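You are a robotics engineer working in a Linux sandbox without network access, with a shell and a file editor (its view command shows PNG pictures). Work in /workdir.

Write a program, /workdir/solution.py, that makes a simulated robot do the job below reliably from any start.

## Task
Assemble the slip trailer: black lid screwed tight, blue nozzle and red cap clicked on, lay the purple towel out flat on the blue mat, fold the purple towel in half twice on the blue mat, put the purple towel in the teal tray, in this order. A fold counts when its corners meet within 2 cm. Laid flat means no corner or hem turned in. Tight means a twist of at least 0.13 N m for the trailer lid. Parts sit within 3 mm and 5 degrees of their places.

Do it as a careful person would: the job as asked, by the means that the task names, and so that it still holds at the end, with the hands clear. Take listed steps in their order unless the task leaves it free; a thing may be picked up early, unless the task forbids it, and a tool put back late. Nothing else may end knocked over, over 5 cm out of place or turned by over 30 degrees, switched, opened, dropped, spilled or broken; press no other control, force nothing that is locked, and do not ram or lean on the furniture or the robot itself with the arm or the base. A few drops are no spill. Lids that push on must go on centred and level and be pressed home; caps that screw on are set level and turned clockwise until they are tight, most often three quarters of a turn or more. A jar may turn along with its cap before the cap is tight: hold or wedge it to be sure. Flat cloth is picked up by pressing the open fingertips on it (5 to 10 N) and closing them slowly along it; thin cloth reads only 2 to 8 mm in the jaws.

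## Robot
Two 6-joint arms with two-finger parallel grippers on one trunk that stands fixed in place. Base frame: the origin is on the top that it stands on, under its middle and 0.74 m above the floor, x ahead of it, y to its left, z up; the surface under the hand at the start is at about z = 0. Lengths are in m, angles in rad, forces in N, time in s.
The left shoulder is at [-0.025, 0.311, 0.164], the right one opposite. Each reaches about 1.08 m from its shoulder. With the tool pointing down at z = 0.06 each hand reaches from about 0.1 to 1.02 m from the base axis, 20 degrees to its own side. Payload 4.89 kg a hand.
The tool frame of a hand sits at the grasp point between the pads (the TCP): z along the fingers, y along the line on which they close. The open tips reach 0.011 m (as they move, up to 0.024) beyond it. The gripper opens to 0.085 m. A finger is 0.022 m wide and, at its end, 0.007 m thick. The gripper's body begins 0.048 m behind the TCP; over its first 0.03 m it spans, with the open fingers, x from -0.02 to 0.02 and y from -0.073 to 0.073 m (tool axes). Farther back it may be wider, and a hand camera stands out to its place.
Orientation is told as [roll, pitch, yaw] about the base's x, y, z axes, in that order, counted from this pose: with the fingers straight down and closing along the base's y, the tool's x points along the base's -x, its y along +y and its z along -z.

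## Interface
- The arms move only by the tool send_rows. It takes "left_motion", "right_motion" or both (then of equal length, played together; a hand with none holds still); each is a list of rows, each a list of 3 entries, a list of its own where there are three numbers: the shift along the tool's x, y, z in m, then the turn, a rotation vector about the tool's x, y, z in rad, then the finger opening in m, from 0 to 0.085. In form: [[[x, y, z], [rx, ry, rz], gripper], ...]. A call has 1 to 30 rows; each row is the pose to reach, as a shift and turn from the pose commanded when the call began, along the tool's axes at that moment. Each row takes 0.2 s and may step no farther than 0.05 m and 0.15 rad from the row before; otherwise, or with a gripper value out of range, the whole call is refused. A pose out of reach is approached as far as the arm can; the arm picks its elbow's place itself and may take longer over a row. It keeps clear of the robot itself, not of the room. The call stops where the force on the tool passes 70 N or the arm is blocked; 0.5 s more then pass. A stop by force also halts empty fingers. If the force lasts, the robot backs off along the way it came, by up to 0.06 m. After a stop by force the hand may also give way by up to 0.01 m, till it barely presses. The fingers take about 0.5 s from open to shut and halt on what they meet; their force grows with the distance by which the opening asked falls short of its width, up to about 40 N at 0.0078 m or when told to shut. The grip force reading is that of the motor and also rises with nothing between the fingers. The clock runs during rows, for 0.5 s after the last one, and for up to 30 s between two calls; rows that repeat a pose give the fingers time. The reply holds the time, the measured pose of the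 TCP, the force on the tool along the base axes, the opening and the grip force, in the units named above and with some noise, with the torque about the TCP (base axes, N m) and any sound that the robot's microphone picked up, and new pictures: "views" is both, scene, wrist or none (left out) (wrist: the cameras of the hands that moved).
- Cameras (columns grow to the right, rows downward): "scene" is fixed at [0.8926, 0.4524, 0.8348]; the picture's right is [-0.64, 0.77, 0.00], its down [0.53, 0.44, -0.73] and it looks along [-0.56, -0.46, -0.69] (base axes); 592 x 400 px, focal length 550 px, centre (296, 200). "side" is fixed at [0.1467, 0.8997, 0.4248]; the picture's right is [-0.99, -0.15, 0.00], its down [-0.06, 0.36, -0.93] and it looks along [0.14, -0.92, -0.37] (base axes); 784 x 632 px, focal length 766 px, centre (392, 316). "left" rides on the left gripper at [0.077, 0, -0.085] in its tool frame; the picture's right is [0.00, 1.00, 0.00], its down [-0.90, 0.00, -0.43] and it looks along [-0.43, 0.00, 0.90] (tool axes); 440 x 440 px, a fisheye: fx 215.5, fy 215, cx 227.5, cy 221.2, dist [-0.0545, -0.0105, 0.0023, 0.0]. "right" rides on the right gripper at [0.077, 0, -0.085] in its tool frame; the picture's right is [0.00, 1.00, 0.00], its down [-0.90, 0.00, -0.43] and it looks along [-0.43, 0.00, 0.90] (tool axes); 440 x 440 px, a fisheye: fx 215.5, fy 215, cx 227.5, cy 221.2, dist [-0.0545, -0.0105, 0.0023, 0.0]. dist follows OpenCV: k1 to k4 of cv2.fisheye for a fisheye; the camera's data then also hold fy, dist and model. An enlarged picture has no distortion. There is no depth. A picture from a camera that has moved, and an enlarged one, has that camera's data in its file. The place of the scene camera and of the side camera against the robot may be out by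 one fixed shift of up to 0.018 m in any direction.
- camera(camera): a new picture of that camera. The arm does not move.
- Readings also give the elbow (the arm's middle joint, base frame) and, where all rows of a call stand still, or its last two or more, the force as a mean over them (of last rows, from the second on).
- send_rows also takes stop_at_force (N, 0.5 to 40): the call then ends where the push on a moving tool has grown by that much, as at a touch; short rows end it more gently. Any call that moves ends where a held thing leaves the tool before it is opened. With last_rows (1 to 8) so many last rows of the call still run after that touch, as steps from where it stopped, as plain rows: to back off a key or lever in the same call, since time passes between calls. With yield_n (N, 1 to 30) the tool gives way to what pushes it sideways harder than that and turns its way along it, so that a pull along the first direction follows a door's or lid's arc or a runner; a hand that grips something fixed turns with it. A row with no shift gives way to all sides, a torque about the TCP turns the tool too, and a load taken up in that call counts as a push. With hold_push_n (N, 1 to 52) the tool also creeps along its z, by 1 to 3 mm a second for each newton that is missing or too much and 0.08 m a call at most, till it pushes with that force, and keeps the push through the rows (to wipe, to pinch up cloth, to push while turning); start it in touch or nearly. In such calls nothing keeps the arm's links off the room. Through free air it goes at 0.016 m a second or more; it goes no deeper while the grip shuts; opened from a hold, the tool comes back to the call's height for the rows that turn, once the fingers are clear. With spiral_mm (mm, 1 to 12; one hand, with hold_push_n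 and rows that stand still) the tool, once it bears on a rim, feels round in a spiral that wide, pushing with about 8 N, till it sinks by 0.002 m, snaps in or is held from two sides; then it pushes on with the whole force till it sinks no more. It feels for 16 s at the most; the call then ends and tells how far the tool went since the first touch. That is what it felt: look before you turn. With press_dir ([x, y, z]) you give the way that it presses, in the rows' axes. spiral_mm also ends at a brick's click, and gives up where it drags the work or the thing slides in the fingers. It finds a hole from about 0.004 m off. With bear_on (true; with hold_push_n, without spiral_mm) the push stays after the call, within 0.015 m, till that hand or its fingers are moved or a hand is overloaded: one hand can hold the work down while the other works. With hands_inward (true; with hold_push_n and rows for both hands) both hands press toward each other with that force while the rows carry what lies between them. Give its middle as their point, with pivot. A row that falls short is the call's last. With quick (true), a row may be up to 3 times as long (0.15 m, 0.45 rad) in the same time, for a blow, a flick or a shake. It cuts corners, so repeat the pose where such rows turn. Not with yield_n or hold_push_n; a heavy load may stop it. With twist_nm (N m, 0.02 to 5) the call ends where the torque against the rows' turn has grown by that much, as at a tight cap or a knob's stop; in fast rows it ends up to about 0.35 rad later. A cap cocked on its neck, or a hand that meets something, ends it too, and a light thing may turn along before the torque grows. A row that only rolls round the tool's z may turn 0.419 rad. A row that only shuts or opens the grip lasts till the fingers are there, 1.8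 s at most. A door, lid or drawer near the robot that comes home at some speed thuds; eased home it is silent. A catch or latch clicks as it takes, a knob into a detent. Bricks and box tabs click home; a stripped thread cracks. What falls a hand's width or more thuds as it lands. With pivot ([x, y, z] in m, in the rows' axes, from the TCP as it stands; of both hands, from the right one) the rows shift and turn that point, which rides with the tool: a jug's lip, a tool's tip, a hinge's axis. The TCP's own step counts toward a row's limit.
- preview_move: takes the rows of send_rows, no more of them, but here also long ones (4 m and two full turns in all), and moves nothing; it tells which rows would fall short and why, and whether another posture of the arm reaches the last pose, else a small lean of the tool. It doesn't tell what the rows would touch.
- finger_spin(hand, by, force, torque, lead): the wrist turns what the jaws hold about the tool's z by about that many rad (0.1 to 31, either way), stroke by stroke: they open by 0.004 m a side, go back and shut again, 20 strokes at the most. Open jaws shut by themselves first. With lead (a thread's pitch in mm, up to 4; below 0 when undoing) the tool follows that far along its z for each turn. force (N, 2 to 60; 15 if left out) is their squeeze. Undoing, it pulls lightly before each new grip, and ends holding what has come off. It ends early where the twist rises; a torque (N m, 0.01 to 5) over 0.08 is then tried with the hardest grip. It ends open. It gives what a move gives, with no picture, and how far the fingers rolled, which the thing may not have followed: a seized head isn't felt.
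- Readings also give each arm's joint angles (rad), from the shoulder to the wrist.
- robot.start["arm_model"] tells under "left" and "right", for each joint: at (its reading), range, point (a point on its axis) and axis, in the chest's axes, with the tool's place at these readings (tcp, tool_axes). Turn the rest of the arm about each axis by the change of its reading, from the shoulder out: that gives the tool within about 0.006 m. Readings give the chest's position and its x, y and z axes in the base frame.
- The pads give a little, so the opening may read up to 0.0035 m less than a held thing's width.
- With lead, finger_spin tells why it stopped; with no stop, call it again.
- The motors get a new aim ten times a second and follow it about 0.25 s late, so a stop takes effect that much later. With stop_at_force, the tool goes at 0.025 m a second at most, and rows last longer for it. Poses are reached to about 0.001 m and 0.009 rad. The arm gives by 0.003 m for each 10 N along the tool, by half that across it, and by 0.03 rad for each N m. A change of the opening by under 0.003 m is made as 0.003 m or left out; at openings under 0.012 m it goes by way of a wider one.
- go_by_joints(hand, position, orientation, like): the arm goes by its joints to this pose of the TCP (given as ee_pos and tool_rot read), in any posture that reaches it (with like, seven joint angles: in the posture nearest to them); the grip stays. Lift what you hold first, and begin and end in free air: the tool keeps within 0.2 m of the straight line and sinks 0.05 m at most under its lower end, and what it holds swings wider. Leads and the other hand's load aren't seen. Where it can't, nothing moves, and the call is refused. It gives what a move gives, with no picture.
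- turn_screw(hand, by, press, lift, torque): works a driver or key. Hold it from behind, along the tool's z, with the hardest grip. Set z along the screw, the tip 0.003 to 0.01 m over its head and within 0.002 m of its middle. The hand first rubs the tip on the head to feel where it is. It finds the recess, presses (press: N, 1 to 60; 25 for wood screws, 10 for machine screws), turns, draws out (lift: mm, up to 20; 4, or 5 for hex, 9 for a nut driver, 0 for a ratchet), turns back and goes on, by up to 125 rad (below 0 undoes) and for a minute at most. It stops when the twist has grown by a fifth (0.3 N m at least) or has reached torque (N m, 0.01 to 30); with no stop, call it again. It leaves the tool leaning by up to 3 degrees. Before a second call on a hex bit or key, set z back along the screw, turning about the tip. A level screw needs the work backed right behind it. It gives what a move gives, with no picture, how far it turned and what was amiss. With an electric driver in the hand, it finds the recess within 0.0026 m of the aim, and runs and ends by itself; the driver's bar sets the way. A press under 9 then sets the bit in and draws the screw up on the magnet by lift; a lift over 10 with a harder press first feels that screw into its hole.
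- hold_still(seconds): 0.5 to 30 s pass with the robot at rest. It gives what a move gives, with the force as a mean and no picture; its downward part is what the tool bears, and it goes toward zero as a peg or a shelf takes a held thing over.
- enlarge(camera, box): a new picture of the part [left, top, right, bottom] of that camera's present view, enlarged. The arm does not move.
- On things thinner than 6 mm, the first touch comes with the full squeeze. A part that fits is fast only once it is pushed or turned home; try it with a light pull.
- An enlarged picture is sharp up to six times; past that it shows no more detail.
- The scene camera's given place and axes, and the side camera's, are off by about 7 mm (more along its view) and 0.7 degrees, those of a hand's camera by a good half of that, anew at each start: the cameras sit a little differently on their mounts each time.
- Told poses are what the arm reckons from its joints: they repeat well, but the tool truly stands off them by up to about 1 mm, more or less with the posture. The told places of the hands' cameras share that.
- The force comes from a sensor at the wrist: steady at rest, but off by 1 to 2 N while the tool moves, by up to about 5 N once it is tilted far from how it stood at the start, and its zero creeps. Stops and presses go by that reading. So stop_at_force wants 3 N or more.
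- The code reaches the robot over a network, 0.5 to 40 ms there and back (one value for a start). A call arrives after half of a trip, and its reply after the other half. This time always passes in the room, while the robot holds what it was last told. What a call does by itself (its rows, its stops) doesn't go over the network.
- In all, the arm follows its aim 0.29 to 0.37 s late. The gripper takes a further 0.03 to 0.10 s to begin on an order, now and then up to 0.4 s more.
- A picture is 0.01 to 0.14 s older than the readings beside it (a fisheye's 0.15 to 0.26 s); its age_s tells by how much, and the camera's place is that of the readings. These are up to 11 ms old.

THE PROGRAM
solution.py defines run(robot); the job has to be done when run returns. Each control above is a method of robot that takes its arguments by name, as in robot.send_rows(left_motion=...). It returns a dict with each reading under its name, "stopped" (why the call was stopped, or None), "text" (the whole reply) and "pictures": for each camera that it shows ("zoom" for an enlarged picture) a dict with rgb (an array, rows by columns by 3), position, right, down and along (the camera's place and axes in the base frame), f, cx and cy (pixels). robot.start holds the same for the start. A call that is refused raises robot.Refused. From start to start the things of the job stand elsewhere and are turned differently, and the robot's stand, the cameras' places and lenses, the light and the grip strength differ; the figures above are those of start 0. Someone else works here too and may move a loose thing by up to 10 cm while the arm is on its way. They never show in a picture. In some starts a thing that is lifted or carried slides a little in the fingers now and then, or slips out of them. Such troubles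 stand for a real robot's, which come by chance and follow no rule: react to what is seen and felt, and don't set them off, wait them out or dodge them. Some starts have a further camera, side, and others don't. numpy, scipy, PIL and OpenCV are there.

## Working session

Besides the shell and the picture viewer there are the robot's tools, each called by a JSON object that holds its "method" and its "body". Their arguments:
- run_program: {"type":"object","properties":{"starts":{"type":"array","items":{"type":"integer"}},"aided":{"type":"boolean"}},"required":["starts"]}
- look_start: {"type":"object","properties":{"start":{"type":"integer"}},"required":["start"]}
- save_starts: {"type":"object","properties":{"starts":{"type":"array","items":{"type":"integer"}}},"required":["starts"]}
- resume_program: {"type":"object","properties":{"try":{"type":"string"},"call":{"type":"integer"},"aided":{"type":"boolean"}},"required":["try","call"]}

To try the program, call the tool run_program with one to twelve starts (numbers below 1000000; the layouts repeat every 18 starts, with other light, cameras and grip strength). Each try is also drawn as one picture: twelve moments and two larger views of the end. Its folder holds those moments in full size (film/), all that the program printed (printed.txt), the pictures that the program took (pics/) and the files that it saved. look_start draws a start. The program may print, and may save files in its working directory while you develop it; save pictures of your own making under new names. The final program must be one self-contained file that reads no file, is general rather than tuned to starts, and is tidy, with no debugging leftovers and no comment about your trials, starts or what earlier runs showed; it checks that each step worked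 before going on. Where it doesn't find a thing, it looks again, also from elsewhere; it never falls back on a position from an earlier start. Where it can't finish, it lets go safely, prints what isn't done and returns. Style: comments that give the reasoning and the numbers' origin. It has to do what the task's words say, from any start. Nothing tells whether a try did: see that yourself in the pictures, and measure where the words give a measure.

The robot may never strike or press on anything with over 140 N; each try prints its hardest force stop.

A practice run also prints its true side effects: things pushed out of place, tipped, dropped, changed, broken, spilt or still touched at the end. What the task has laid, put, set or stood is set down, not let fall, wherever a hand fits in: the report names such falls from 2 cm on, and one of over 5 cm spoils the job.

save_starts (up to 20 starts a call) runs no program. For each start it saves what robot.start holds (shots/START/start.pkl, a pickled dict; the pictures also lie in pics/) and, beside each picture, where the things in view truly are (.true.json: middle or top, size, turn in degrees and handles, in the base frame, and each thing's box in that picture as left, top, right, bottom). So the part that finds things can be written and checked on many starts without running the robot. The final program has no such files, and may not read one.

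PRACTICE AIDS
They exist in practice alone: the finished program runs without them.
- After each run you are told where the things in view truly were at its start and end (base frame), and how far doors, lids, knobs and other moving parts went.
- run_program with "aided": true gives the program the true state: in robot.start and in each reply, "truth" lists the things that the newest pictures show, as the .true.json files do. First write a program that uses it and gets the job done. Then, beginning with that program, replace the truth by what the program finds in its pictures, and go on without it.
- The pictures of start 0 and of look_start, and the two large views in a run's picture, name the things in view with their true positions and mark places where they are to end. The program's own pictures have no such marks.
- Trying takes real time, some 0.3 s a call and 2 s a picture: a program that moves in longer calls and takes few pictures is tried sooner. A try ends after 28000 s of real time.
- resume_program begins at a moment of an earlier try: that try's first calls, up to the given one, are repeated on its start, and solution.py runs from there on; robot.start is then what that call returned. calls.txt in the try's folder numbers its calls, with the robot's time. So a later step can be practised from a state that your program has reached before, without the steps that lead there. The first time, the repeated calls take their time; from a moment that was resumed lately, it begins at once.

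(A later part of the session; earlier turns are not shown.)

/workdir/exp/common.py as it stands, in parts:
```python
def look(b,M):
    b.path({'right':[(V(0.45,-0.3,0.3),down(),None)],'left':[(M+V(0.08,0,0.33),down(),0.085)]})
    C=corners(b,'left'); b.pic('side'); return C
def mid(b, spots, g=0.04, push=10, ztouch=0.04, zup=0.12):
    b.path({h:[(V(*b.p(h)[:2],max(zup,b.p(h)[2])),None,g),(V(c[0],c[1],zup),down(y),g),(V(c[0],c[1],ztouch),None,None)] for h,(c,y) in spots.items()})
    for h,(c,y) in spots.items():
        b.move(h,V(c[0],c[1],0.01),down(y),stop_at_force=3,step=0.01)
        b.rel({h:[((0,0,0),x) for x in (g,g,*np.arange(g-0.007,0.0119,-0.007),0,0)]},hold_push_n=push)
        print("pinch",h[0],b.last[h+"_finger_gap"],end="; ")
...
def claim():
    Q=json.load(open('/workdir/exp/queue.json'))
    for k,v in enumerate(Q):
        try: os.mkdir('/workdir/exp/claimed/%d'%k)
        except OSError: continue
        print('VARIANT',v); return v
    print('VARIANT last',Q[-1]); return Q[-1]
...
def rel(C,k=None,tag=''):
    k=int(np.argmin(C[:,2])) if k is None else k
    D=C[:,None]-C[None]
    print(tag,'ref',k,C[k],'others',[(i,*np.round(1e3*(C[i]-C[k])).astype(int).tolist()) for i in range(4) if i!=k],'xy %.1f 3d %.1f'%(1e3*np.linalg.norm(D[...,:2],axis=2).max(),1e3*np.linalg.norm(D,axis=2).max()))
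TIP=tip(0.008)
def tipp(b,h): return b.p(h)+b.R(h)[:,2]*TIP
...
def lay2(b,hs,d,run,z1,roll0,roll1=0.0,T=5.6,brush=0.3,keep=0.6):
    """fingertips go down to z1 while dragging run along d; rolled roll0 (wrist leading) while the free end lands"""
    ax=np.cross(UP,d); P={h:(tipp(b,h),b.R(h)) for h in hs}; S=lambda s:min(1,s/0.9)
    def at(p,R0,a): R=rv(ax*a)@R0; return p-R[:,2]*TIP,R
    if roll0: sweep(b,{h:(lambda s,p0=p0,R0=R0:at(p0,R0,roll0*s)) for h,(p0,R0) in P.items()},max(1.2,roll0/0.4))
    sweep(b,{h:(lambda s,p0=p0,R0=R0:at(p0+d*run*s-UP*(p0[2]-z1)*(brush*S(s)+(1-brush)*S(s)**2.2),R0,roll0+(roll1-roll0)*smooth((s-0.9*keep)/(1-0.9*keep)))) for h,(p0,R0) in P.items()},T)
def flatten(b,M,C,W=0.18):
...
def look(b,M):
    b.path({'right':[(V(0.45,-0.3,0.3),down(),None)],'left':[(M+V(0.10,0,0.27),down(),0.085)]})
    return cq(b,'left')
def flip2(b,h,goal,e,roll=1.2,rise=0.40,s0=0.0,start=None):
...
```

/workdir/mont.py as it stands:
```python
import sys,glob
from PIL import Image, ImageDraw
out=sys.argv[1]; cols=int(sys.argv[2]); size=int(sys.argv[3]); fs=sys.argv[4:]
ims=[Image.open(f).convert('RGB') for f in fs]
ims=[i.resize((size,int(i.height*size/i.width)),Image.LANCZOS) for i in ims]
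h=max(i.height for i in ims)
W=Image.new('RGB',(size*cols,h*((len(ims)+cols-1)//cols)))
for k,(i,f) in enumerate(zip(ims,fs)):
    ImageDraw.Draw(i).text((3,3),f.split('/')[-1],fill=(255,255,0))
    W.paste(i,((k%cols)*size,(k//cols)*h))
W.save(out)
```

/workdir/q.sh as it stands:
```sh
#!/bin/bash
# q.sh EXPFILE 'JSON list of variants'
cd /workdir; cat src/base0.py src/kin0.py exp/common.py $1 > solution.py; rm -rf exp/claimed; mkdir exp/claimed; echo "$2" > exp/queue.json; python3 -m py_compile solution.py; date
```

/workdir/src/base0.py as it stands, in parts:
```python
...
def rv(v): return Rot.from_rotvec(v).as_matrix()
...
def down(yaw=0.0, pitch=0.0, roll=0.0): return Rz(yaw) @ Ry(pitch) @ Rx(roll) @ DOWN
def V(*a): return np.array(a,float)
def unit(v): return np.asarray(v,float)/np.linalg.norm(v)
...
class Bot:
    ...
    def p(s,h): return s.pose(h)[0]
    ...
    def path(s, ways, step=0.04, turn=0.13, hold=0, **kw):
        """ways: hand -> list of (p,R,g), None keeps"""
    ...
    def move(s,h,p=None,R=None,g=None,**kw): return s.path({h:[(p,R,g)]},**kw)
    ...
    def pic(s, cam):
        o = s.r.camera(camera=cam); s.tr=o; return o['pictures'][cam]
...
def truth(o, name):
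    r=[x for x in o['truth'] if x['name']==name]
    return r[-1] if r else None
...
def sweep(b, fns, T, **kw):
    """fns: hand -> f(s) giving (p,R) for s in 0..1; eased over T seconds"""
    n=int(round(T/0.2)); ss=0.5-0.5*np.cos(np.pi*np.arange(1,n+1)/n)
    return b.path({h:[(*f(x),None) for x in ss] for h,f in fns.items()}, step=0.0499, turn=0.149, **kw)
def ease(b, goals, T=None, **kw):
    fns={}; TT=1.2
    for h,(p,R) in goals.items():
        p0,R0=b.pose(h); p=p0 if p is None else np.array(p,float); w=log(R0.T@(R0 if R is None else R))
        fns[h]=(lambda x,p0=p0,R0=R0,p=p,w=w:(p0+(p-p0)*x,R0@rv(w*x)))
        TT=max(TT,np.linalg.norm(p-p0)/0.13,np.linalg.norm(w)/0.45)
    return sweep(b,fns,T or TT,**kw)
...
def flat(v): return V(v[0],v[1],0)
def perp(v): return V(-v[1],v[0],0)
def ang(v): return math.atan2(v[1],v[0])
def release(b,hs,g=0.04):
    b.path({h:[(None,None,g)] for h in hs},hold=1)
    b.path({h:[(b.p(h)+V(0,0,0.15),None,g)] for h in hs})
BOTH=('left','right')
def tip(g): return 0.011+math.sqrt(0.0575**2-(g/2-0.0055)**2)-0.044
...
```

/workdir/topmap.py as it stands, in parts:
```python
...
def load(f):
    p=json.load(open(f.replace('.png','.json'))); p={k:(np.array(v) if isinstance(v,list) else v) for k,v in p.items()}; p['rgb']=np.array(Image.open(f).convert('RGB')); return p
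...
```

{"method": "run_program", "body": {"starts": [0,2,3,9,11,18], "aided": true}}

```text
start 0: the program ran to its end; ended at 135 s after 54 calls; force stops 0; side effects: none; picture: runs/028_start0/film.png
truly, at the start (base frame, m): slip trailer bottle middle [0.543, -0.162, 0.042], turned 14.0 degrees; trailer lid middle [0.409, -0.198, 0.013], turned -108.0 degrees; trailer nozzle middle [0.233, -0.135, 0.007], turned -75.0 degrees; nozzle cap middle [0.278, -0.233, 0.008], turned 59.0 degrees; purple towel middle [0.3, 0.172, 0.021], its own corners [[0.219, 0.154, 0.003], [0.323, 0.248, 0.004], [0.432, 0.155, 0.003], [0.239, 0.075, 0.003]], 29% lying open; blue mat top [0.42, 0.125, 0.0], turned -90.0 degrees; teal tray top [0.489, -0.382, 0.004], turned -85.0 degrees; teal tray middle [0.489, -0.382, 0.02], turned 5.0 degrees
truly, at the end (base frame, m): slip trailer bottle middle [0.543, -0.162, 0.042], turned 14.0 degrees; trailer lid middle [0.409, -0.198, 0.013], turned -108.0 degrees; trailer nozzle middle [0.233, -0.135, 0.007], turned -75.0 degrees; nozzle cap middle [0.278, -0.233, 0.008], turned 59.0 degrees; purple towel middle [0.451, 0.206, 0.012], its own corners [[0.368, 0.303, 0.003], [0.406, 0.305, 0.01], [0.4, 0.299, 0.003], [0.398, 0.295, 0.032]], 28% lying open; blue mat top [0.42, 0.125, 0.0], turned -90.0 degrees; teal tray top [0.489, -0.382, 0.004], turned -85.0 degrees; teal tray middle [0.489, -0.382, 0.02], turned 5.0 degrees; clay pat middle [0.86, -0.275, 0.134], turned -79.0 degrees; clay pat middle [0.86, -0.35, 0.134], turned -81.0 degrees
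truly, parts that move: clay scale tare button slides from 0 (shut) to 2 (open) mm: -0 at the start, -0 to -0 on the way, -0 at the end
VARIANT {'opt': 'A', 'kroll': 1.2, 'dd': 25}
hem r 0.0043; FLAT 394 383 267 252 diag 470 464 [0.003 0.005 0.007 0.006]
pinch l 0.0041; pinch r 0.0041; F1 B-A [6. 6. 9.] C-D [-39.  12.   0.]
gap 0.0084
F2 ref 2 [0.4   0.299 0.003] others [(0, -32, 4, 0), (1, 6, 6, 7), (3, -2, -4, 29)] xy 38.1 3d 42.5

start 2: the program ran to its end; ended at 131 s after 57 calls; force stops 0; side effects: none; picture: runs/028_start2/film.png
truly, at the start (base frame, m): slip trailer bottle middle [0.579, -0.176, 0.042], turned -90.0 degrees; trailer lid middle [0.358, -0.207, 0.013], turned -66.0 degrees; trailer nozzle middle [0.222, -0.265, 0.007], turned 170.0 degrees; nozzle cap middle [0.487, -0.168, 0.008], turned 136.0 degrees; purple towel middle [0.3, 0.172, 0.021], its own corners [[0.219, 0.154, 0.003], [0.323, 0.248, 0.004], [0.432, 0.155, 0.003], [0.239, 0.074, 0.003]], 29% lying open; blue mat top [0.42, 0.125, 0.0], turned -90.0 degrees; teal tray top [0.451, -0.405, 0.004], turned -76.0 degrees; teal tray middle [0.451, -0.405, 0.02], turned 14.0 degrees
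truly, at the end (base frame, m): slip trailer bottle middle [0.579, -0.176, 0.042], turned -90.0 degrees; trailer lid middle [0.358, -0.207, 0.013], turned -66.0 degrees; trailer nozzle middle [0.222, -0.265, 0.007], turned 170.0 degrees; nozzle cap middle [0.487, -0.168, 0.008], turned 136.0 degrees; purple towel middle [0.451, 0.257, 0.011], its own corners [[0.373, 0.365, 0.003], [0.388, 0.332, 0.004], [0.386, 0.319, 0.003], [0.371, 0.348, 0.021]], 30% lying open; blue mat top [0.42, 0.125, 0.0], turned -90.0 degrees; teal tray top [0.451, -0.405, 0.004], turned -76.0 degrees; teal tray middle [0.451, -0.405, 0.02], turned 14.0 degrees; clay pat middle [0.86, -0.35, 0.134], turned -81.0 degrees
truly, parts that move: clay scale tare button slides from 0 (shut) to 2 (open) mm: -0 at the start, -0 to -0 on the way, -0 at the end
VARIANT {'opt': 'A', 'kroll': 0, 'dd': 50, 'relay': 0}
hem r 0.004; FLAT 396 385 266 263 diag 475 468 [0.004 0.013 0.006 0.008]
pinch l 0.004; pinch r 0.004; F1 B-A [-5. -7. 19.] C-D [-7. -3.  9.]
gap 0.0081
RELAY B-A [ 5. 12. 17.] A moved [-19.  12.   0.]
F2 ref 2 [0.386 0.319 0.003] others [(0, -13, 46, 0), (1, 2, 13, 1), (3, -15, 29, 18)] xy 47.8 3d 47.8

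start 3: the program ran to its end; ended at 152 s after 61 calls; force stops 0; side effects: none; picture: runs/028_start3/film.png
truly, at the start (base frame, m): slip trailer bottle middle [0.501, -0.186, 0.042], turned -41.0 degrees; trailer lid middle [0.402, -0.205, 0.013], turned 78.0 degrees; trailer nozzle middle [0.348, -0.168, 0.007], turned 51.0 degrees; nozzle cap middle [0.301, -0.201, 0.008], turned -13.0 degrees; purple towel middle [0.3, 0.172, 0.021], its own corners [[0.219, 0.154, 0.003], [0.323, 0.248, 0.004], [0.432, 0.155, 0.003], [0.239, 0.074, 0.003]], 29% lying open; blue mat top [0.42, 0.125, 0.0], turned -90.0 degrees; teal tray top [0.417, -0.397, 0.004], turned -77.0 degrees; teal tray middle [0.417, -0.397, 0.02], turned 13.0 degrees; clay pat middle [0.86, -0.2, 0.134], turned -79.0 degrees; clay pat middle [0.86, -0.275, 0.134], turned -79.0 degrees
truly, at the end (base frame, m): slip trailer bottle middle [0.501, -0.186, 0.042], turned -41.0 degrees; trailer lid middle [0.402, -0.205, 0.013], turned 78.0 degrees; trailer nozzle middle [0.348, -0.168, 0.007], turned 51.0 degrees; nozzle cap middle [0.301, -0.201, 0.008], turned -13.0 degrees; purple towel middle [0.472, 0.188, 0.014], its own corners [[0.389, 0.188, 0.043], [0.427, 0.26, 0.015], [0.378, 0.27, 0.005], [0.382, 0.25, 0.003]], 28% lying open; blue mat top [0.42, 0.125, 0.0], turned -90.0 degrees; teal tray top [0.417, -0.397, 0.004], turned -77.0 degrees; teal tray middle [0.417, -0.397, 0.02], turned 13.0 degrees; clay pat middle [0.86, -0.275, 0.134], turned -79.0 degrees; clay pat middle [0.86, -0.35, 0.134], turned -81.0 degrees
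truly, parts that move: clay scale tare button slides from 0 (shut) to 2 (open) mm: -0 at the start, -0 to -0 on the way, -0 at the end
VARIANT {'opt': 'B', 'kroll': 1.2, 'dd': 90, 'relay': 0.7}
hem r 0.0064; FLAT 398 384 269 269 diag 481 468 [0.003 0.003 0.006 0.007]
pinch l 0.0044; pinch r 0.0048; F1 B-A [ 7. 14.  7.] C-D [-5. 14.  6.]
gap 0.0085
RELAY B-A [-4. 19.  2.] A moved [ 1. -4.  0.]
F2 ref 3 [0.382 0.25  0.003] others [(0, 7, -62, 40), (1, 45, 10, 12), (2, -4, 20, 2)] xy 82.7 3d 91.0

start 9: the program ran to its end; ended at 141 s after 55 calls; force stops 0; side effects: none; picture: runs/028_start9/film.png
truly, at the start (base frame, m): slip trailer bottle middle [0.577, -0.177, 0.042], turned -120.0 degrees; trailer lid middle [0.484, -0.202, 0.013], turned 88.0 degrees; trailer nozzle middle [0.269, -0.23, 0.007], turned -109.0 degrees; nozzle cap middle [0.358, -0.189, 0.008], turned 177.0 degrees; purple towel middle [0.3, 0.172, 0.021], its own corners [[0.219, 0.154, 0.003], [0.323, 0.248, 0.004], [0.432, 0.155, 0.003], [0.239, 0.074, 0.003]], 29% lying open; blue mat top [0.42, 0.125, 0.0], turned -90.0 degrees; teal tray top [0.41, -0.389, 0.004], turned -88.0 degrees; teal tray middle [0.41, -0.389, 0.02], turned 2.0 degrees; clay pat middle [0.86, -0.2, 0.134], turned -79.0 degrees; round sponge middle [0.87, -0.46, 0.134]; clay pat middle [0.86, -0.275, 0.134], turned -79.0 degrees
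truly, at the end (base frame, m): slip trailer bottle middle [0.577, -0.177, 0.042], turned -120.0 degrees; trailer lid middle [0.484, -0.202, 0.013], turned 88.0 degrees; trailer nozzle middle [0.269, -0.23, 0.007], turned -109.0 degrees; nozzle cap middle [0.358, -0.189, 0.008], turned 177.0 degrees; purple towel middle [0.469, 0.185, 0.015], its own corners [[0.387, 0.248, 0.025], [0.403, 0.254, 0.017], [0.381, 0.26, 0.009], [0.376, 0.245, 0.003]], 27% lying open; blue mat top [0.42, 0.125, 0.0], turned -90.0 degrees; teal tray top [0.41, -0.389, 0.004], turned -88.0 degrees; teal tray middle [0.41, -0.389, 0.02], turned 2.0 degrees; clay pat middle [0.86, -0.275, 0.134], turned -79.0 degrees; clay pat middle [0.86, -0.35, 0.134], turned -81.0 degrees
truly, parts that move: clay scale tare button slides from 0 (shut) to 2 (open) mm: -0 at the start, -0 to -0 on the way, -0 at the end
VARIANT {'opt': 'B', 'kroll': 1.2, 'dd': 75}
hem r 0.004; FLAT 398 381 267 265 diag 477 466 [0.003 0.003 0.004 0.007]
pinch l 0.0043; pinch r 0.0048; F1 B-A [ 6. 14.  6.] C-D [-6. 15.  6.]
gap 0.0076
F2 ref 3 [0.376 0.245 0.003] others [(0, 11, 3, 22), (1, 27, 9, 14), (2, 5, 15, 6)] xy 28.5 3d 31.7

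start 11: the program ran to its end; ended at 132 s after 54 calls; force stops 0; side effects: none; picture: runs/028_start11/film.png
truly, at the start (base frame, m): slip trailer bottle middle [0.305, -0.176, 0.042], turned -87.0 degrees; trailer lid middle [0.515, -0.187, 0.013], turned -126.0 degrees; trailer nozzle middle [0.213, -0.283, 0.007], turned -98.0 degrees; nozzle cap middle [0.462, -0.167, 0.008], turned 176.0 degrees; purple towel middle [0.3, 0.172, 0.021], its own corners [[0.219, 0.154, 0.003], [0.323, 0.248, 0.004], [0.432, 0.155, 0.003], [0.239, 0.074, 0.003]], 29% lying open; blue mat top [0.42, 0.125, 0.0], turned -90.0 degrees; teal tray top [0.499, -0.397, 0.004], turned -87.0 degrees; teal tray middle [0.499, -0.397, 0.02], turned 3.0 degrees
truly, at the end (base frame, m): slip trailer bottle middle [0.305, -0.176, 0.042], turned -87.0 degrees; trailer lid middle [0.515, -0.187, 0.013], turned -126.0 degrees; trailer nozzle middle [0.213, -0.283, 0.007], turned -98.0 degrees; nozzle cap middle [0.462, -0.167, 0.008], turned 176.0 degrees; purple towel middle [0.467, 0.184, 0.013], its own corners [[0.385, 0.248, 0.022], [0.38, 0.261, 0.017], [0.378, 0.258, 0.011], [0.382, 0.25, 0.003]], 27% lying open; blue mat top [0.42, 0.125, 0.0], turned -90.0 degrees; teal tray top [0.499, -0.397, 0.004], turned -87.0 degrees; teal tray middle [0.499, -0.397, 0.02], turned 3.0 degrees; clay pat middle [0.86, -0.275, 0.134], turned -79.0 degrees; clay pat middle [0.86, -0.35, 0.134], turned -81.0 degrees
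truly, parts that move: clay scale tare button slides from 0 (shut) to 2 (open) mm: -0 at the start, -0 to -0 on the way, -0 at the end
VARIANT {'opt': 'B', 'kroll': 0.8, 'dd': 55}
hem r 0.0044; FLAT 397 386 267 266 diag 480 468 [0.003 0.003 0.008 0.008]
pinch l 0.0041; pinch r 0.0044; F1 B-A [-4.  8.  9.] C-D [-8.  9.  3.]
gap 0.0112
F2 ref 3 [0.382 0.25  0.003] others [(0, 3, -2, 19), (1, -2, 11, 14), (2, -4, 8, 8)] xy 13.9 3d 19.3

start 18: the program ran to its end; ended at 146 s after 59 calls; force stops 0; side effects: none; picture: runs/028_start18/film.png
truly, at the start (base frame, m): slip trailer bottle middle [0.543, -0.162, 0.042], turned 14.0 degrees; trailer lid middle [0.409, -0.198, 0.013], turned -108.0 degrees; trailer nozzle middle [0.233, -0.135, 0.007], turned -75.0 degrees; nozzle cap middle [0.278, -0.233, 0.008], turned 59.0 degrees; purple towel middle [0.3, 0.172, 0.021], its own corners [[0.219, 0.154, 0.003], [0.323, 0.248, 0.004], [0.432, 0.155, 0.003], [0.239, 0.074, 0.003]], 29% lying open; blue mat top [0.42, 0.125, 0.0], turned -90.0 degrees; teal tray top [0.489, -0.382, 0.004], turned -85.0 degrees; teal tray middle [0.489, -0.382, 0.02], turned 5.0 degrees; clay pat middle [0.86, -0.2, 0.134], turned -79.0 degrees; round sponge middle [0.87, -0.46, 0.134]; clay pat middle [0.86, -0.275, 0.134], turned -79.0 degrees
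truly, at the end (base frame, m): slip trailer bottle middle [0.54, -0.216, 0.042], turned 15.0 degrees; trailer lid middle [0.409, -0.198, 0.013], turned -108.0 degrees; trailer nozzle middle [0.233, -0.135, 0.007], turned -75.0 degrees; nozzle cap middle [0.278, -0.233, 0.008], turned 59.0 degrees; purple towel middle [0.463, 0.217, 0.012], its own corners [[0.377, 0.301, 0.016], [0.388, 0.3, 0.01], [0.395, 0.294, 0.003], [0.373, 0.277, 0.027]], 29% lying open; blue mat top [0.42, 0.125, 0.0], turned -90.0 degrees; teal tray top [0.489, -0.382, 0.004], turned -85.0 degrees; teal tray middle [0.489, -0.382, 0.02], turned 5.0 degrees; clay pat middle [0.86, -0.275, 0.134], turned -79.0 degrees; clay pat middle [0.86, -0.35, 0.134], turned -81.0 degrees
truly, parts that move: clay scale tare button slides from 0 (shut) to 2 (open) mm: -0 at the start, -0 to -0 on the way, -0 at the end
VARIANT {'opt': 'A', 'kroll': 1.2, 'dd': 50, 'relay': 0}
hem r 0.004; FLAT 398 386 267 269 diag 482 467 [0.003 0.009 0.006 0.007]
pinch l 0.004; pinch r 0.004; F1 B-A [ 4. -5. 13.] C-D [ 2. -4.  5.]
gap 0.008
RELAY B-A [-6.  6. 12.] A moved [-2. -7.  0.]
F2 ref 2 [0.395 0.294 0.003] others [(0, -18, 7, 13), (1, -7, 6, 7), (3, -22, -17, 24)] xy 27.8 3d 36.7
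```

```bash
cd /workdir; ls -ld --time-style=full-iso exp/claimed/* | cut -c40-; python3 mont.py v/m.png 6 300 $(for r in $(ls -d runs/* | tail -6); do ls $r/pics/*_left.png | tail -3; done)
```

```text
6 01:53:01.097371927 +0000 exp/claimed/0
6 01:53:01.425371939 +0000 exp/claimed/1
6 01:53:04.521372052 +0000 exp/claimed/2
6 01:53:06.284876963 +0000 exp/claimed/3
6 01:53:06.625372129 +0000 exp/claimed/4
6 01:53:10.037372254 +0000 exp/claimed/5
```

View /workdir/v/m.png

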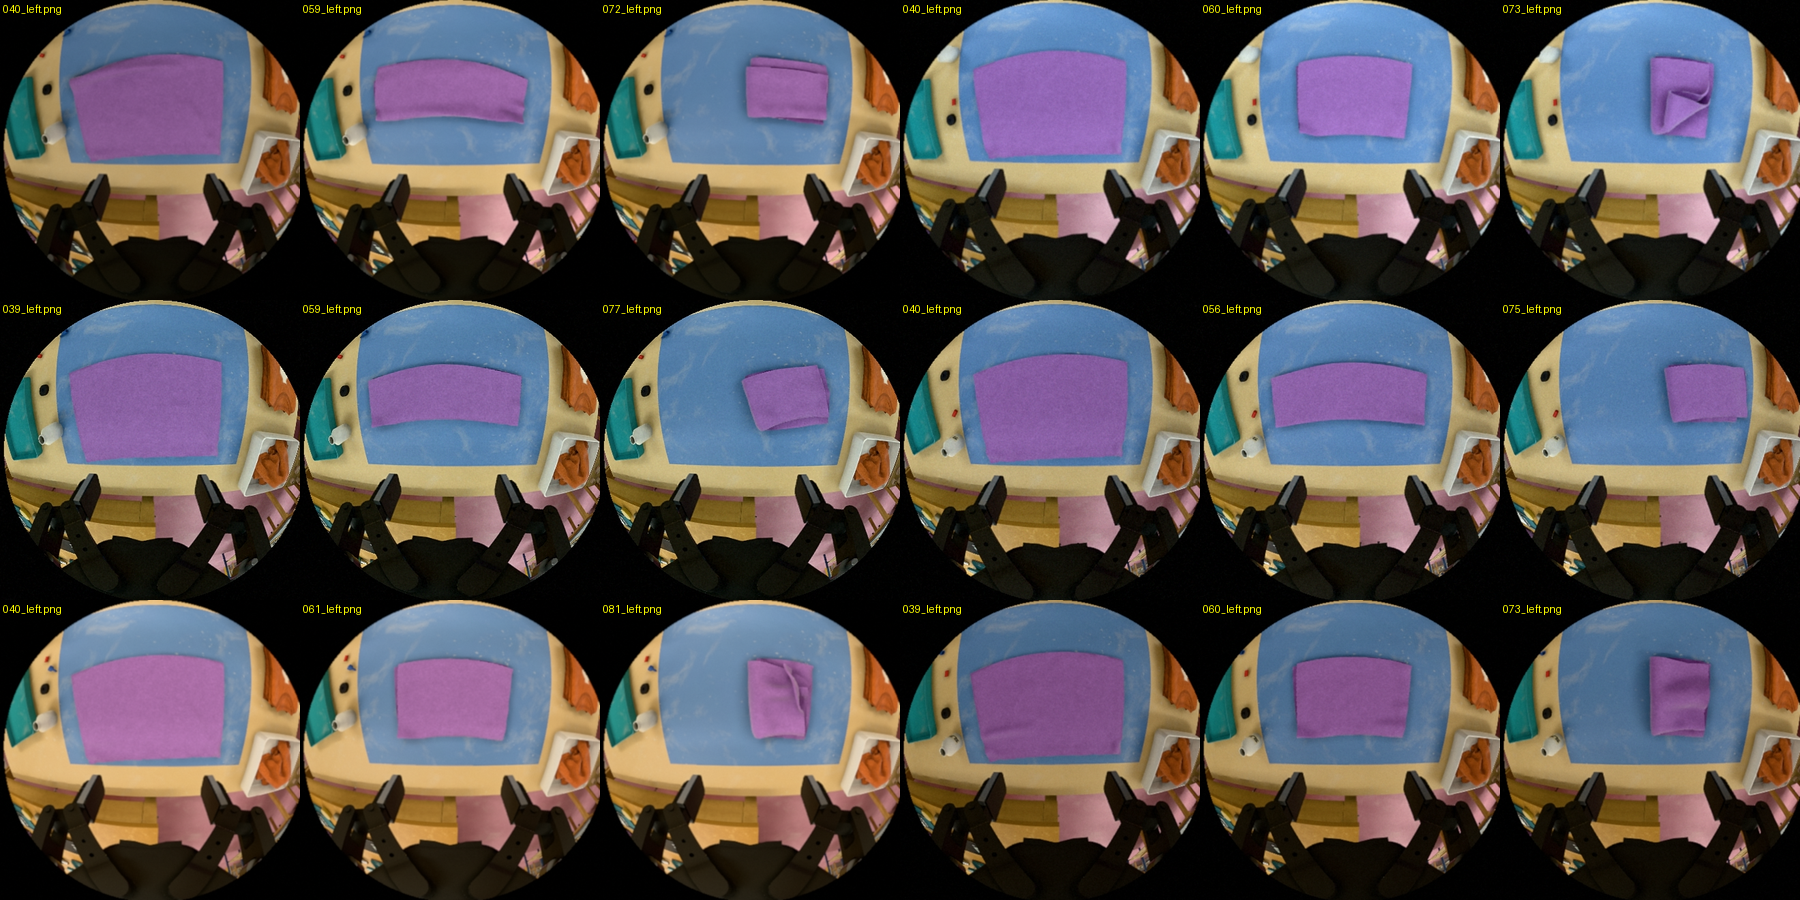

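```bash
cd /workdir
python3 - <<'E'
import json,glob
for s in range(18):
    T={}
    for f in glob.glob(f'/workdir/shots/{s}/pics/*.true.json'):
        d=json.load(open(f)); d=d if isinstance(d,list) else d.get('things',d)
        for t in d: T.setdefault(t['name'],t)
    g=lambda n,k='middle':[round(x,3) for x in (T[n].get(k) or T[n].get('top'))[:2]] if n in T else None
    print(s,'mat',g('blue mat','top'),'bot',g('slip trailer bottle'),'lid',g('trailer lid'),'noz',g('trailer nozzle'),'cap',g('nozzle cap'),'tray',g('teal tray'))
E
cat exp/e18.py | head -30
```

```text
def run(robot):
    b=Bot(robot); M=V(0.42,0.125,0); h='left'
    C=corners(b,'left'); b.move('right',V(0.4,-0.5,0.35))
    B,A=flat(C[1]+C[2])/2,flat(C[0]+C[3])/2; e=unit(B-A); n=-perp(e); g=0.044; ins=0.004; d=0.045
    hem(b,{h:(A+d*n,-e,ang(n))},g=g,inset=ins,ztouch=0.045); b.pic(h)
    p0,R0=b.pose(h); a=(p0-A)@e; goal=B+d*n-a*e; p0=flat(p0); L=np.linalg.norm(goal-p0)
    sweep(b,{h:lambda s:(p0+(goal-p0)*(1-math.cos(np.pi*s))/2+V(0,0,0.03+0.022*s+0.40*L*math.sin(np.pi*s)),R0)},5)
    corners(b,'side'); b.pic(h); p=b.p(h)
    b.path({h:[(p+0.01*e,None,0.02),(p+0.02*e,None,0.04),(p+0.03*e,None,0.06),(p+0.05*e+0.004*UP,None,0.06)]},step=0.011); corners(b,h)
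    b.move(h,p+0.11*e+0.02*UP,step=0.01); corners(b,h)
    b.move(h,b.p(h)+V(0,0,0.1))
    C=look(b,M); spread(C)Traceback (most recent call last):
  File "<stdin>", line 8, in <module>
  File "<stdin>", line 7, in <lambda>
TypeError: 'NoneType' object is not subscriptable
```

```bash
cd /workdir && ls shots/0/pics; python3 - <<'E'
import json,glob
for s in range(18):
    T={}
    for f in glob.glob(f'/workdir/shots/{s}/pics/*.true.json'):
        d=json.load(open(f)); d=d if isinstance(d,list) else d.get('things',d)
        for t in d: T.setdefault(t['name'],t)
    def g(n):
        if n not in T: return None
        v=T[n].get('middle') or T[n].get('top') or T[n].get('at')
        return tuple(round(x,3) for x in v[:2]) if v else list(T[n])
    print(s,'mat',g('blue mat'),'bot',g('slip trailer bottle'),'lid',g('trailer lid'),'noz',g('trailer nozzle'),'cap',g('nozzle cap'),'tray',g('teal tray'))
print(T['teal tray'])
E
```

```text
000_left.json
000_left.png
000_left.true.json
000_right.json
000_right.png
000_right.true.json
000_scene.json
000_scene.png
000_scene.true.json
000_side.json
000_side.png
000_side.true.json
0 mat (0.42, 0.125) bot ['name', 'centre', 'size', 'yaw', 'tilt', 'foot_top_z', 'box'] lid ['name', 'centre', 'size', 'yaw', 'tilt', 'foot_top_z', 'box'] noz ['name', 'centre', 'size', 'yaw', 'tilt', 'foot_top_z', 'box'] cap ['name', 'centre', 'size', 'yaw', 'tilt', 'foot_top_z', 'box'] tray (0.489, -0.382)
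1 mat (0.37, 0.125) bot ['name', 'centre', 'size', 'yaw', 'tilt', 'foot_top_z', 'box'] lid ['name', 'centre', 'size', 'yaw', 'tilt', 'foot_top_z', 'box'] noz ['name', 'centre', 'size', 'yaw', 'tilt', 'foot_top_z', 'box'] cap ['name', 'centre', 'size', 'yaw', 'tilt', 'foot_top_z', 'box'] tray (0.42, -0.414)
2 mat (0.42, 0.125) bot ['name', 'centre', 'size', 'yaw', 'tilt', 'foot_top_z', 'box'] lid ['name', 'centre', 'size', 'yaw', 'tilt', 'foot_top_z', 'box'] noz ['name', 'centre', 'size', 'yaw', 'tilt', 'foot_top_z', 'box'] cap ['name', 'centre', 'size', 'yaw', 'tilt', 'foot_top_z', 'box'] tray (0.451, -0.405)
3 mat (0.42, 0.125) bot ['name', 'centre', 'size', 'yaw', 'tilt', 'foot_top_z', 'box'] lid ['name', 'centre', 'size', 'yaw', 'tilt', 'foot_top_z', 'box'] noz ['name', 'centre', 'size', 'yaw', 'tilt', 'foot_top_z', 'box'] cap ['name', 'centre', 'size', 'yaw', 'tilt', 'foot_top_z', 'box'] tray (0.417, -0.397)
4 mat (0.37, 0.075) bot ['name', 'centre', 'size', 'yaw', 'tilt', 'foot_top_z', 'box'] lid ['name', 'centre', 'size', 'yaw', 'tilt', 'foot_top_z', 'box'] noz ['name', 'centre', 'size', 'yaw', 'tilt', 'foot_top_z', 'box'] cap ['name', 'centre', 'size', 'yaw', 'tilt', 'foot_top_z', 'box'] tray (0.361, -0.447)
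5 mat (0.37, 0.075) bot ['name', 'centre', 'size', 'yaw', 'tilt', 'foot_top_z', 'box'] lid ['name', 'centre', 'size', 'yaw', 'tilt', 'foot_top_z', 'box'] noz ['name', 'centre', 'size', 'yaw', 'tilt', 'foot_top_z', 'box'] cap ['name', 'centre', 'size', 'yaw', 'tilt', 'foot_top_z', 'box'] tray (0.339, -0.437)
6 mat (0.42, 0.025) bot ['name', 'centre', 'size', 'yaw', 'tilt', 'foot_top_z', 'box'] lid ['name', 'centre', 'size', 'yaw', 'tilt', 'foot_top_z', 'box'] noz ['name', 'centre', 'size', 'yaw', 'tilt', 'foot_top_z', 'box'] cap ['name', 'centre', 'size', 'yaw', 'tilt', 'foot_top_z', 'box'] tray (0.343, -0.499)
7 mat (0.42, 0.075) bot ['name', 'centre', 'size', 'yaw', 'tilt', 'foot_top_z', 'box'] lid ['name', 'centre', 'size', 'yaw', 'tilt', 'foot_top_z', 'box'] noz ['name', 'centre', 'size', 'yaw', 'tilt', 'foot_top_z', 'box'] cap ['name', 'centre', 'size', 'yaw', 'tilt', 'foot_top_z', 'box'] tray (0.364, -0.431)
8 mat (0.42, 0.175) bot ['name', 'centre', 'size', 'yaw', 'tilt', 'foot_top_z', 'box'] lid ['name', 'centre', 'size', 'yaw', 'tilt', 'foot_top_z', 'box'] noz ['name', 'centre', 'size', 'yaw', 'tilt', 'foot_top_z', 'box'] cap ['name', 'centre', 'size', 'yaw', 'tilt', 'foot_top_z', 'box'] tray (0.527, -0.344)
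9 mat (0.42, 0.125) bot ['name', 'centre', 'size', 'yaw', 'tilt', 'foot_top_z', 'box'] lid ['name', 'centre', 'size', 'yaw', 'tilt', 'foot_top_z', 'box'] noz ['name', 'centre', 'size', 'yaw', 'tilt', 'foot_top_z', 'box'] cap ['name', 'centre', 'size', 'yaw', 'tilt', 'foot_top_z', 'box'] tray (0.41, -0.389)
10 mat (0.37, 0.025) bot ['name', 'centre', 'size', 'yaw', 'tilt', 'foot_top_z', 'box'] lid ['name', 'centre', 'size', 'yaw', 'tilt', 'foot_top_z', 'box'] noz ['name', 'centre', 'size', 'yaw', 'tilt', 'foot_top_z', 'box'] cap ['name', 'centre', 'size', 'yaw', 'tilt', 'foot_top_z', 'box'] tray (0.316, -0.5)
11 mat (0.42, 0.125) bot ['name', 'centre', 'size', 'yaw', 'tilt', 'foot_top_z', 'box'] lid ['name', 'centre', 'size', 'yaw', 'tilt', 'foot_top_z', 'box'] noz ['name', 'centre', 'size', 'yaw', 'tilt', 'foot_top_z', 'box'] cap ['name', 'centre', 'size', 'yaw', 'tilt', 'foot_top_z', 'box'] tray (0.499, -0.397)
12 mat (0.37, 0.075) bot ['name', 'centre', 'size', 'yaw', 'tilt', 'foot_top_z', 'box'] lid ['name', 'centre', 'size', 'yaw', 'tilt', 'foot_top_z', 'box'] noz ['name', 'centre', 'size', 'yaw', 'tilt', 'foot_top_z', 'box'] cap ['name', 'centre', 'size', 'yaw', 'tilt', 'foot_top_z', 'box'] tray (0.459, -0.417)
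13 mat (0.37, 0.025) bot ['name', 'centre', 'size', 'yaw', 'tilt', 'foot_top_z', 'box'] lid ['name', 'centre', 'size', 'yaw', 'tilt', 'foot_top_z', 'box'] noz ['name', 'centre', 'size', 'yaw', 'tilt', 'foot_top_z', 'box'] cap ['name', 'centre', 'size', 'yaw', 'tilt', 'foot_top_z', 'box'] tray (0.312, -0.505)
14 mat (0.37, 0.075) bot ['name', 'centre', 'size', 'yaw', 'tilt', 'foot_top_z', 'box'] lid ['name', 'centre', 'size', 'yaw', 'tilt', 'foot_top_z', 'box'] noz ['name', 'centre', 'size', 'yaw', 'tilt', 'foot_top_z', 'box'] cap ['name', 'centre', 'size', 'yaw', 'tilt', 'foot_top_z', 'box'] tray (0.409, -0.452)
15 mat (0.37, 0.175) bot ['name', 'centre', 'size', 'yaw', 'tilt', 'foot_top_z', 'box'] lid ['name', 'centre', 'size', 'yaw', 'tilt', 'foot_top_z', 'box'] noz ['name', 'centre', 'size', 'yaw', 'tilt', 'foot_top_z', 'box'] cap ['name', 'centre', 'size', 'yaw', 'tilt', 'foot_top_z', 'box'] tray (0.315, -0.351)
16 mat (0.42, 0.125) bot ['name', 'centre', 'size', 'yaw', 'tilt', 'foot_top_z', 'box'] lid ['name', 'centre', 'size', 'yaw', 'tilt', 'foot_top_z', 'box'] noz ['name', 'centre', 'size', 'yaw', 'tilt', 'foot_top_z', 'box'] cap ['name', 'centre', 'size', 'yaw', 'tilt', 'foot_top_z', 'box'] tray (0.33, -0.395)
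17 mat (0.42, 0.025) bot ['name', 'centre', 'size', 'yaw', 'tilt', 'foot_top_z', 'box'] lid ['name', 'centre', 'size', 'yaw', 'tilt', 'foot_top_z', 'box'] noz ['name', 'centre', 'size', 'yaw', 'tilt', 'foot_top_z', 'box'] cap ['name', 'centre', 'size', 'yaw', 'tilt', 'foot_top_z', 'box'] tray (0.369, -0.48)
{'name': 'teal tray', 'top': [0.369, -0.48, 0.004], 'size': [0.218, 0.278], 'yaw': -86.0}
```

```bash
cd /workdir && cat > layouts.py <<'E'
import json,glob
def things(s):
    T={}
    for f in sorted(glob.glob(f'/workdir/shots/{s}/pics/*.true.json')):
        d=json.load(open(f)); d=d if isinstance(d,list) else d.get('things',d)
        for t in d:
            if t['name'] not in T or 'centre' in t: T[t['name']]=t
    return T
if __name__=='__main__':
  for s in range(18):
    T=things(s)
    g=lambda n:'%.2f,%.2f'%tuple((T[n].get('centre') or T[n].get('top'))[:2]) if n in T else None
    print(s,'mat',g('blue mat'),'bot',g('slip trailer bottle'),'lid',g('trailer lid'),'noz',g('trailer nozzle'),'cap',g('nozzle cap'),'tray',g('teal tray'))
E
python3 layouts.py; python3 mont.py v/m.png 3 600 shots/{15,8,13}/pics/000_scene.png
```

```text
0 mat 0.42,0.12 bot 0.54,-0.16 lid 0.41,-0.20 noz 0.23,-0.14 cap 0.28,-0.23 tray 0.49,-0.38
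1 mat 0.37,0.12 bot 0.51,-0.19 lid 0.21,-0.18 noz 0.34,-0.22 cap 0.25,-0.23 tray 0.42,-0.41
2 mat 0.42,0.12 bot 0.58,-0.18 lid 0.36,-0.21 noz 0.22,-0.27 cap 0.49,-0.17 tray 0.45,-0.41
3 mat 0.42,0.12 bot 0.50,-0.19 lid 0.40,-0.20 noz 0.35,-0.17 cap 0.30,-0.20 tray 0.42,-0.40
4 mat 0.37,0.07 bot 0.43,-0.23 lid 0.15,-0.22 noz 0.31,-0.23 cap 0.50,-0.23 tray 0.36,-0.45
5 mat 0.37,0.07 bot 0.23,-0.22 lid 0.55,-0.23 noz 0.39,-0.25 cap 0.48,-0.27 tray 0.34,-0.44
6 mat 0.42,0.03 bot 0.62,-0.28 lid 0.45,-0.26 noz 0.36,-0.27 cap 0.52,-0.31 tray 0.34,-0.50
7 mat 0.42,0.07 bot 0.56,-0.21 lid 0.44,-0.24 noz 0.34,-0.24 cap 0.18,-0.23 tray 0.36,-0.43
8 mat 0.42,0.17 bot 0.58,-0.12 lid 0.16,-0.07 noz 0.24,-0.15 cap 0.45,-0.11 tray 0.53,-0.34
9 mat 0.42,0.12 bot 0.58,-0.18 lid 0.48,-0.20 noz 0.27,-0.23 cap 0.36,-0.19 tray 0.41,-0.39
10 mat 0.37,0.03 bot 0.56,-0.27 lid 0.43,-0.29 noz 0.37,-0.29 cap 0.27,-0.33 tray 0.32,-0.50
11 mat 0.42,0.12 bot 0.30,-0.18 lid 0.52,-0.19 noz 0.21,-0.28 cap 0.46,-0.17 tray 0.50,-0.40
12 mat 0.37,0.07 bot 0.41,-0.20 lid 0.56,-0.23 noz 0.27,-0.26 cap 0.48,-0.23 tray 0.46,-0.42
13 mat 0.37,0.03 bot 0.55,-0.27 lid 0.44,-0.27 noz 0.28,-0.29 cap 0.17,-0.29 tray 0.31,-0.51
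14 mat 0.37,0.07 bot 0.38,-0.23 lid 0.24,-0.28 noz 0.18,-0.21 cap 0.11,-0.27 tray 0.41,-0.45
15 mat 0.37,0.17 bot 0.12,-0.09 lid 0.21,-0.16 noz 0.50,-0.14 cap 0.31,-0.17 tray 0.32,-0.35
16 mat 0.42,0.12 bot 0.53,-0.17 lid 0.41,-0.20 noz 0.26,-0.17 cap 0.47,-0.21 tray 0.33,-0.40
17 mat 0.42,0.03 bot 0.58,-0.32 lid 0.44,-0.27 noz 0.35,-0.26 cap 0.32,-0.33 tray 0.37,-0.48
```

View /workdir/v/m.png

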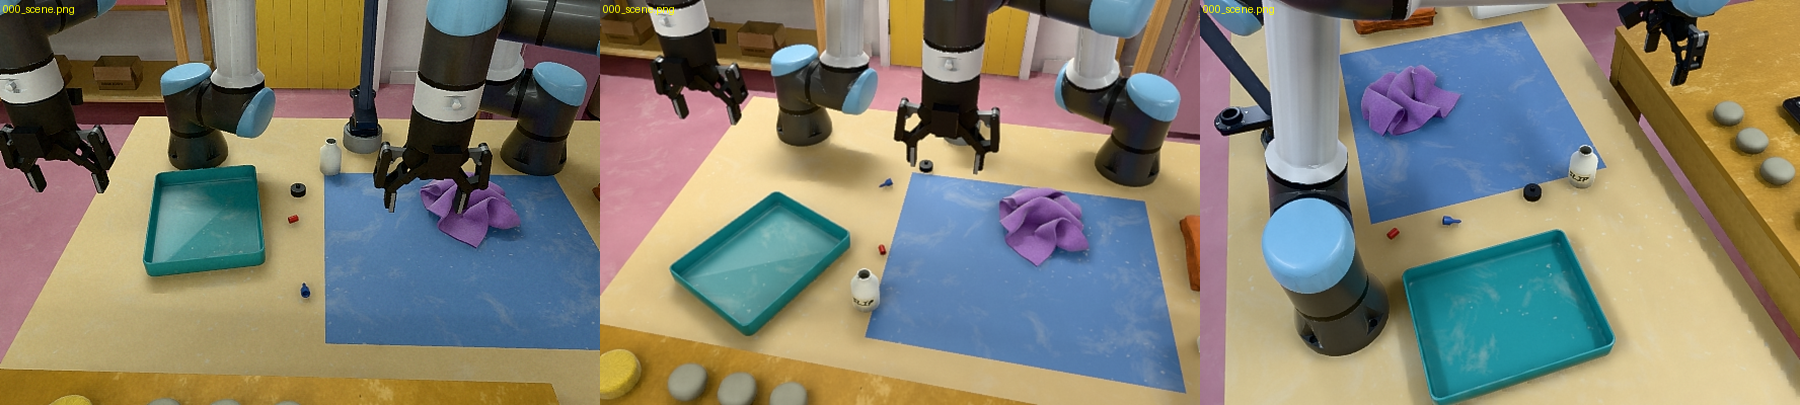

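```bash
cd /workdir && cat >> exp/common.py <<'E'
def edge_pinch2(b,spots,n,g=0.056,inset=-0.006,roll=0.12,push=10):
    """spots: hand -> (point on hem, yaw); n outward"""
    Rs={h:rv(np.cross(UP,n)*roll)@down(y) for h,(c,y) in spots.items()}
    P=lambda h,z:flat(spots[h][0])-n*(inset+g/2)+UP*z-Rs[h][:,2]*tip(g)
    b.path({h:[(P(h,0.12),Rs[h],g),(P(h,0.026),None,None)] for h in spots})
    for h in spots: b.move(h,P(h,-0.01),Rs[h],stop_at_force=3,step=0.01)
    b.rel({h:[(-n*(g-max(x,0.008))/2,x) for x in (g,g,*np.arange(g-0.007,0.0119,-0.007),0,0)] for h in spots},hold_push_n=push)
    print('edge',[b.last[h+'_finger_gap'] for h in spots],end='; ')
def flip3(b,goals,e,roll=1.2,rise=0.40,zland=0.038,back=0.3,out=0.07,g=0.03):
    ax=np.cross(UP,e); F={}; G={}
    for h,goal in goals.items():
        p0=flat(tipp(b,h)); R0=b.R(h); r0=math.asin(-R0[:,2]@e); R0=rv(-ax*r0)@R0; L=np.linalg.norm(goal-p0)
        def f(s,p0=p0,R0=R0,r0=r0,L=L,goal=goal):
            R=rv(ax*(r0+(roll-r0)*s))@R0
            return p0+(goal-p0)*(1-math.cos(np.pi*s))/2+V(0,0,0.006+(zland-0.006)*s+rise*L*math.sin(np.pi*s))-R[:,2]*TIP,R
        def w(s,R0=R0,goal=goal):
            R=rv(ax*(roll-back*s))@R0
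            return goal+out*s*e+UP*(zland+0.006+0.03*s)-R[:,2]*TIP,R
        F[h]=f; G[h]=w
    sweep(b,F,6); b.pic('left'); b.pic('right')
    b.path({h:[(*G[h](0),g)] for h in goals},hold=1)
    sweep(b,G,2)
    b.path({h:[(b.p(h)+0.1*UP,None,None)] for h in goals})
def fold1(b,M,C,xfar,yc,kroll):
    near,far=flat(C[0]+C[1])/2,flat(C[2]+C[3])/2; e=unit(far-near); W=np.linalg.norm(far-near)/2-0.014
    b.path({'left':[(near+V(0.014,0,0.25),down(ang(e)),0.04)],'right':[(far+V(0,-0.25,0.25),down(ang(e)),0.04)]})
    b.move('right',far+V(-0.014,0,0.25))
    mid(b,{'right':(far-0.014*e,ang(e)),"left":(near+0.014*e,ang(e))})
    ease(b,{h:(flat(b.p(h))+0.235*UP,None) for h in BOTH})
    c=V(xfar-0.133,yc+0.16,0.225)
    ease(b,{'right':(c+V(W,0,0),down()),'left':(c-V(W,0,0),down())})
    lay2(b,BOTH,V(0,-1,0),0.26,0.011,kroll)
    release(b,BOTH)
E
python3 - <<'E'
s=open('/workdir/exp/common.py').read()
s=s.replace("""    b.path({'right':[(V(0.45,-0.3,0.3),down(),None)],'left':[(M+V(0.10,0,0.27),down(),0.085)]})
""","""    b.move('right',V(0.45,-0.3,0.3),down()); b.move('left',M+V(0.10,0,0.27),down(),0.085)
""")
open('/workdir/exp/common.py','w').write(s)
E
cat > exp/e25.py <<'E'
def run(robot):
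    b=Bot(robot); v=claim(); M=np.array(truth(robot.start,'blue mat')['top'])
    O=M+V(0.03,-0.03,0) if M[1]>0.15 and M[0]<0.4 else M
    flatten(b,O,np.array(truth(robot.start,'purple towel')['own_corners']))
    C=look(b,M); d=lambda i,j:round(1e3*np.linalg.norm(C[i]-C[j])); print('FLAT',d(0,1),d(3,2),d(1,2),d(0,3),'diag',d(0,2),d(1,3))
    yc=np.clip(M[1]-0.06,-0.03,0.11)
    fold1(b,M,C,M[0]+(0.09 if v['roll']<1.1 else 0.05),yc,v['kroll']); iA,iB,iC,iD=3,2,1,0
    C=look(b,M-V(0.06,0.05,0)); print('F1 B-A',1e3*(C[iB]-C[iA]),'C-D',1e3*(C[iC]-C[iD]),C[iA])
    B,A=flat(C[iA]),flat(C[iD]); e=unit(B-A); n=-perp(e); dd={'left':0.022,'right':0.172}
    b.move('left',A+dd['left']*n+V(0.02,0,0.2),down(ang(n))); b.move('right',A+dd['right']*n+V(0.02,-0.05,0.2),down(ang(-n)))
    edge_pinch2(b,{'left':(A+dd['left']*n,ang(n)),'right':(A+dd['right']*n,ang(-n))},-e)
    flip3(b,{h:B+dd[h]*n-((tipp(b,h)-A)@e)*e+v.get('over',0)*1e-3*e for h in BOTH},e,roll=v['roll'],back=v.get('back',0.3))
    C=look(b,M-V(0.04,0.05,0.08)); rel(C,iA,'F2')
E
./q.sh exp/e25.py '[{"kroll":0.8,"roll":1.05},{"kroll":0.8,"roll":0.85},{"kroll":0.8,"roll":0.6,"back":0},{"kroll":0.9,"roll":1.05},{"kroll":0.7,"roll":1.2},{"kroll":0.9,"roll":0.85,"back":0}]'
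```

```text
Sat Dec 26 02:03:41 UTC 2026
```

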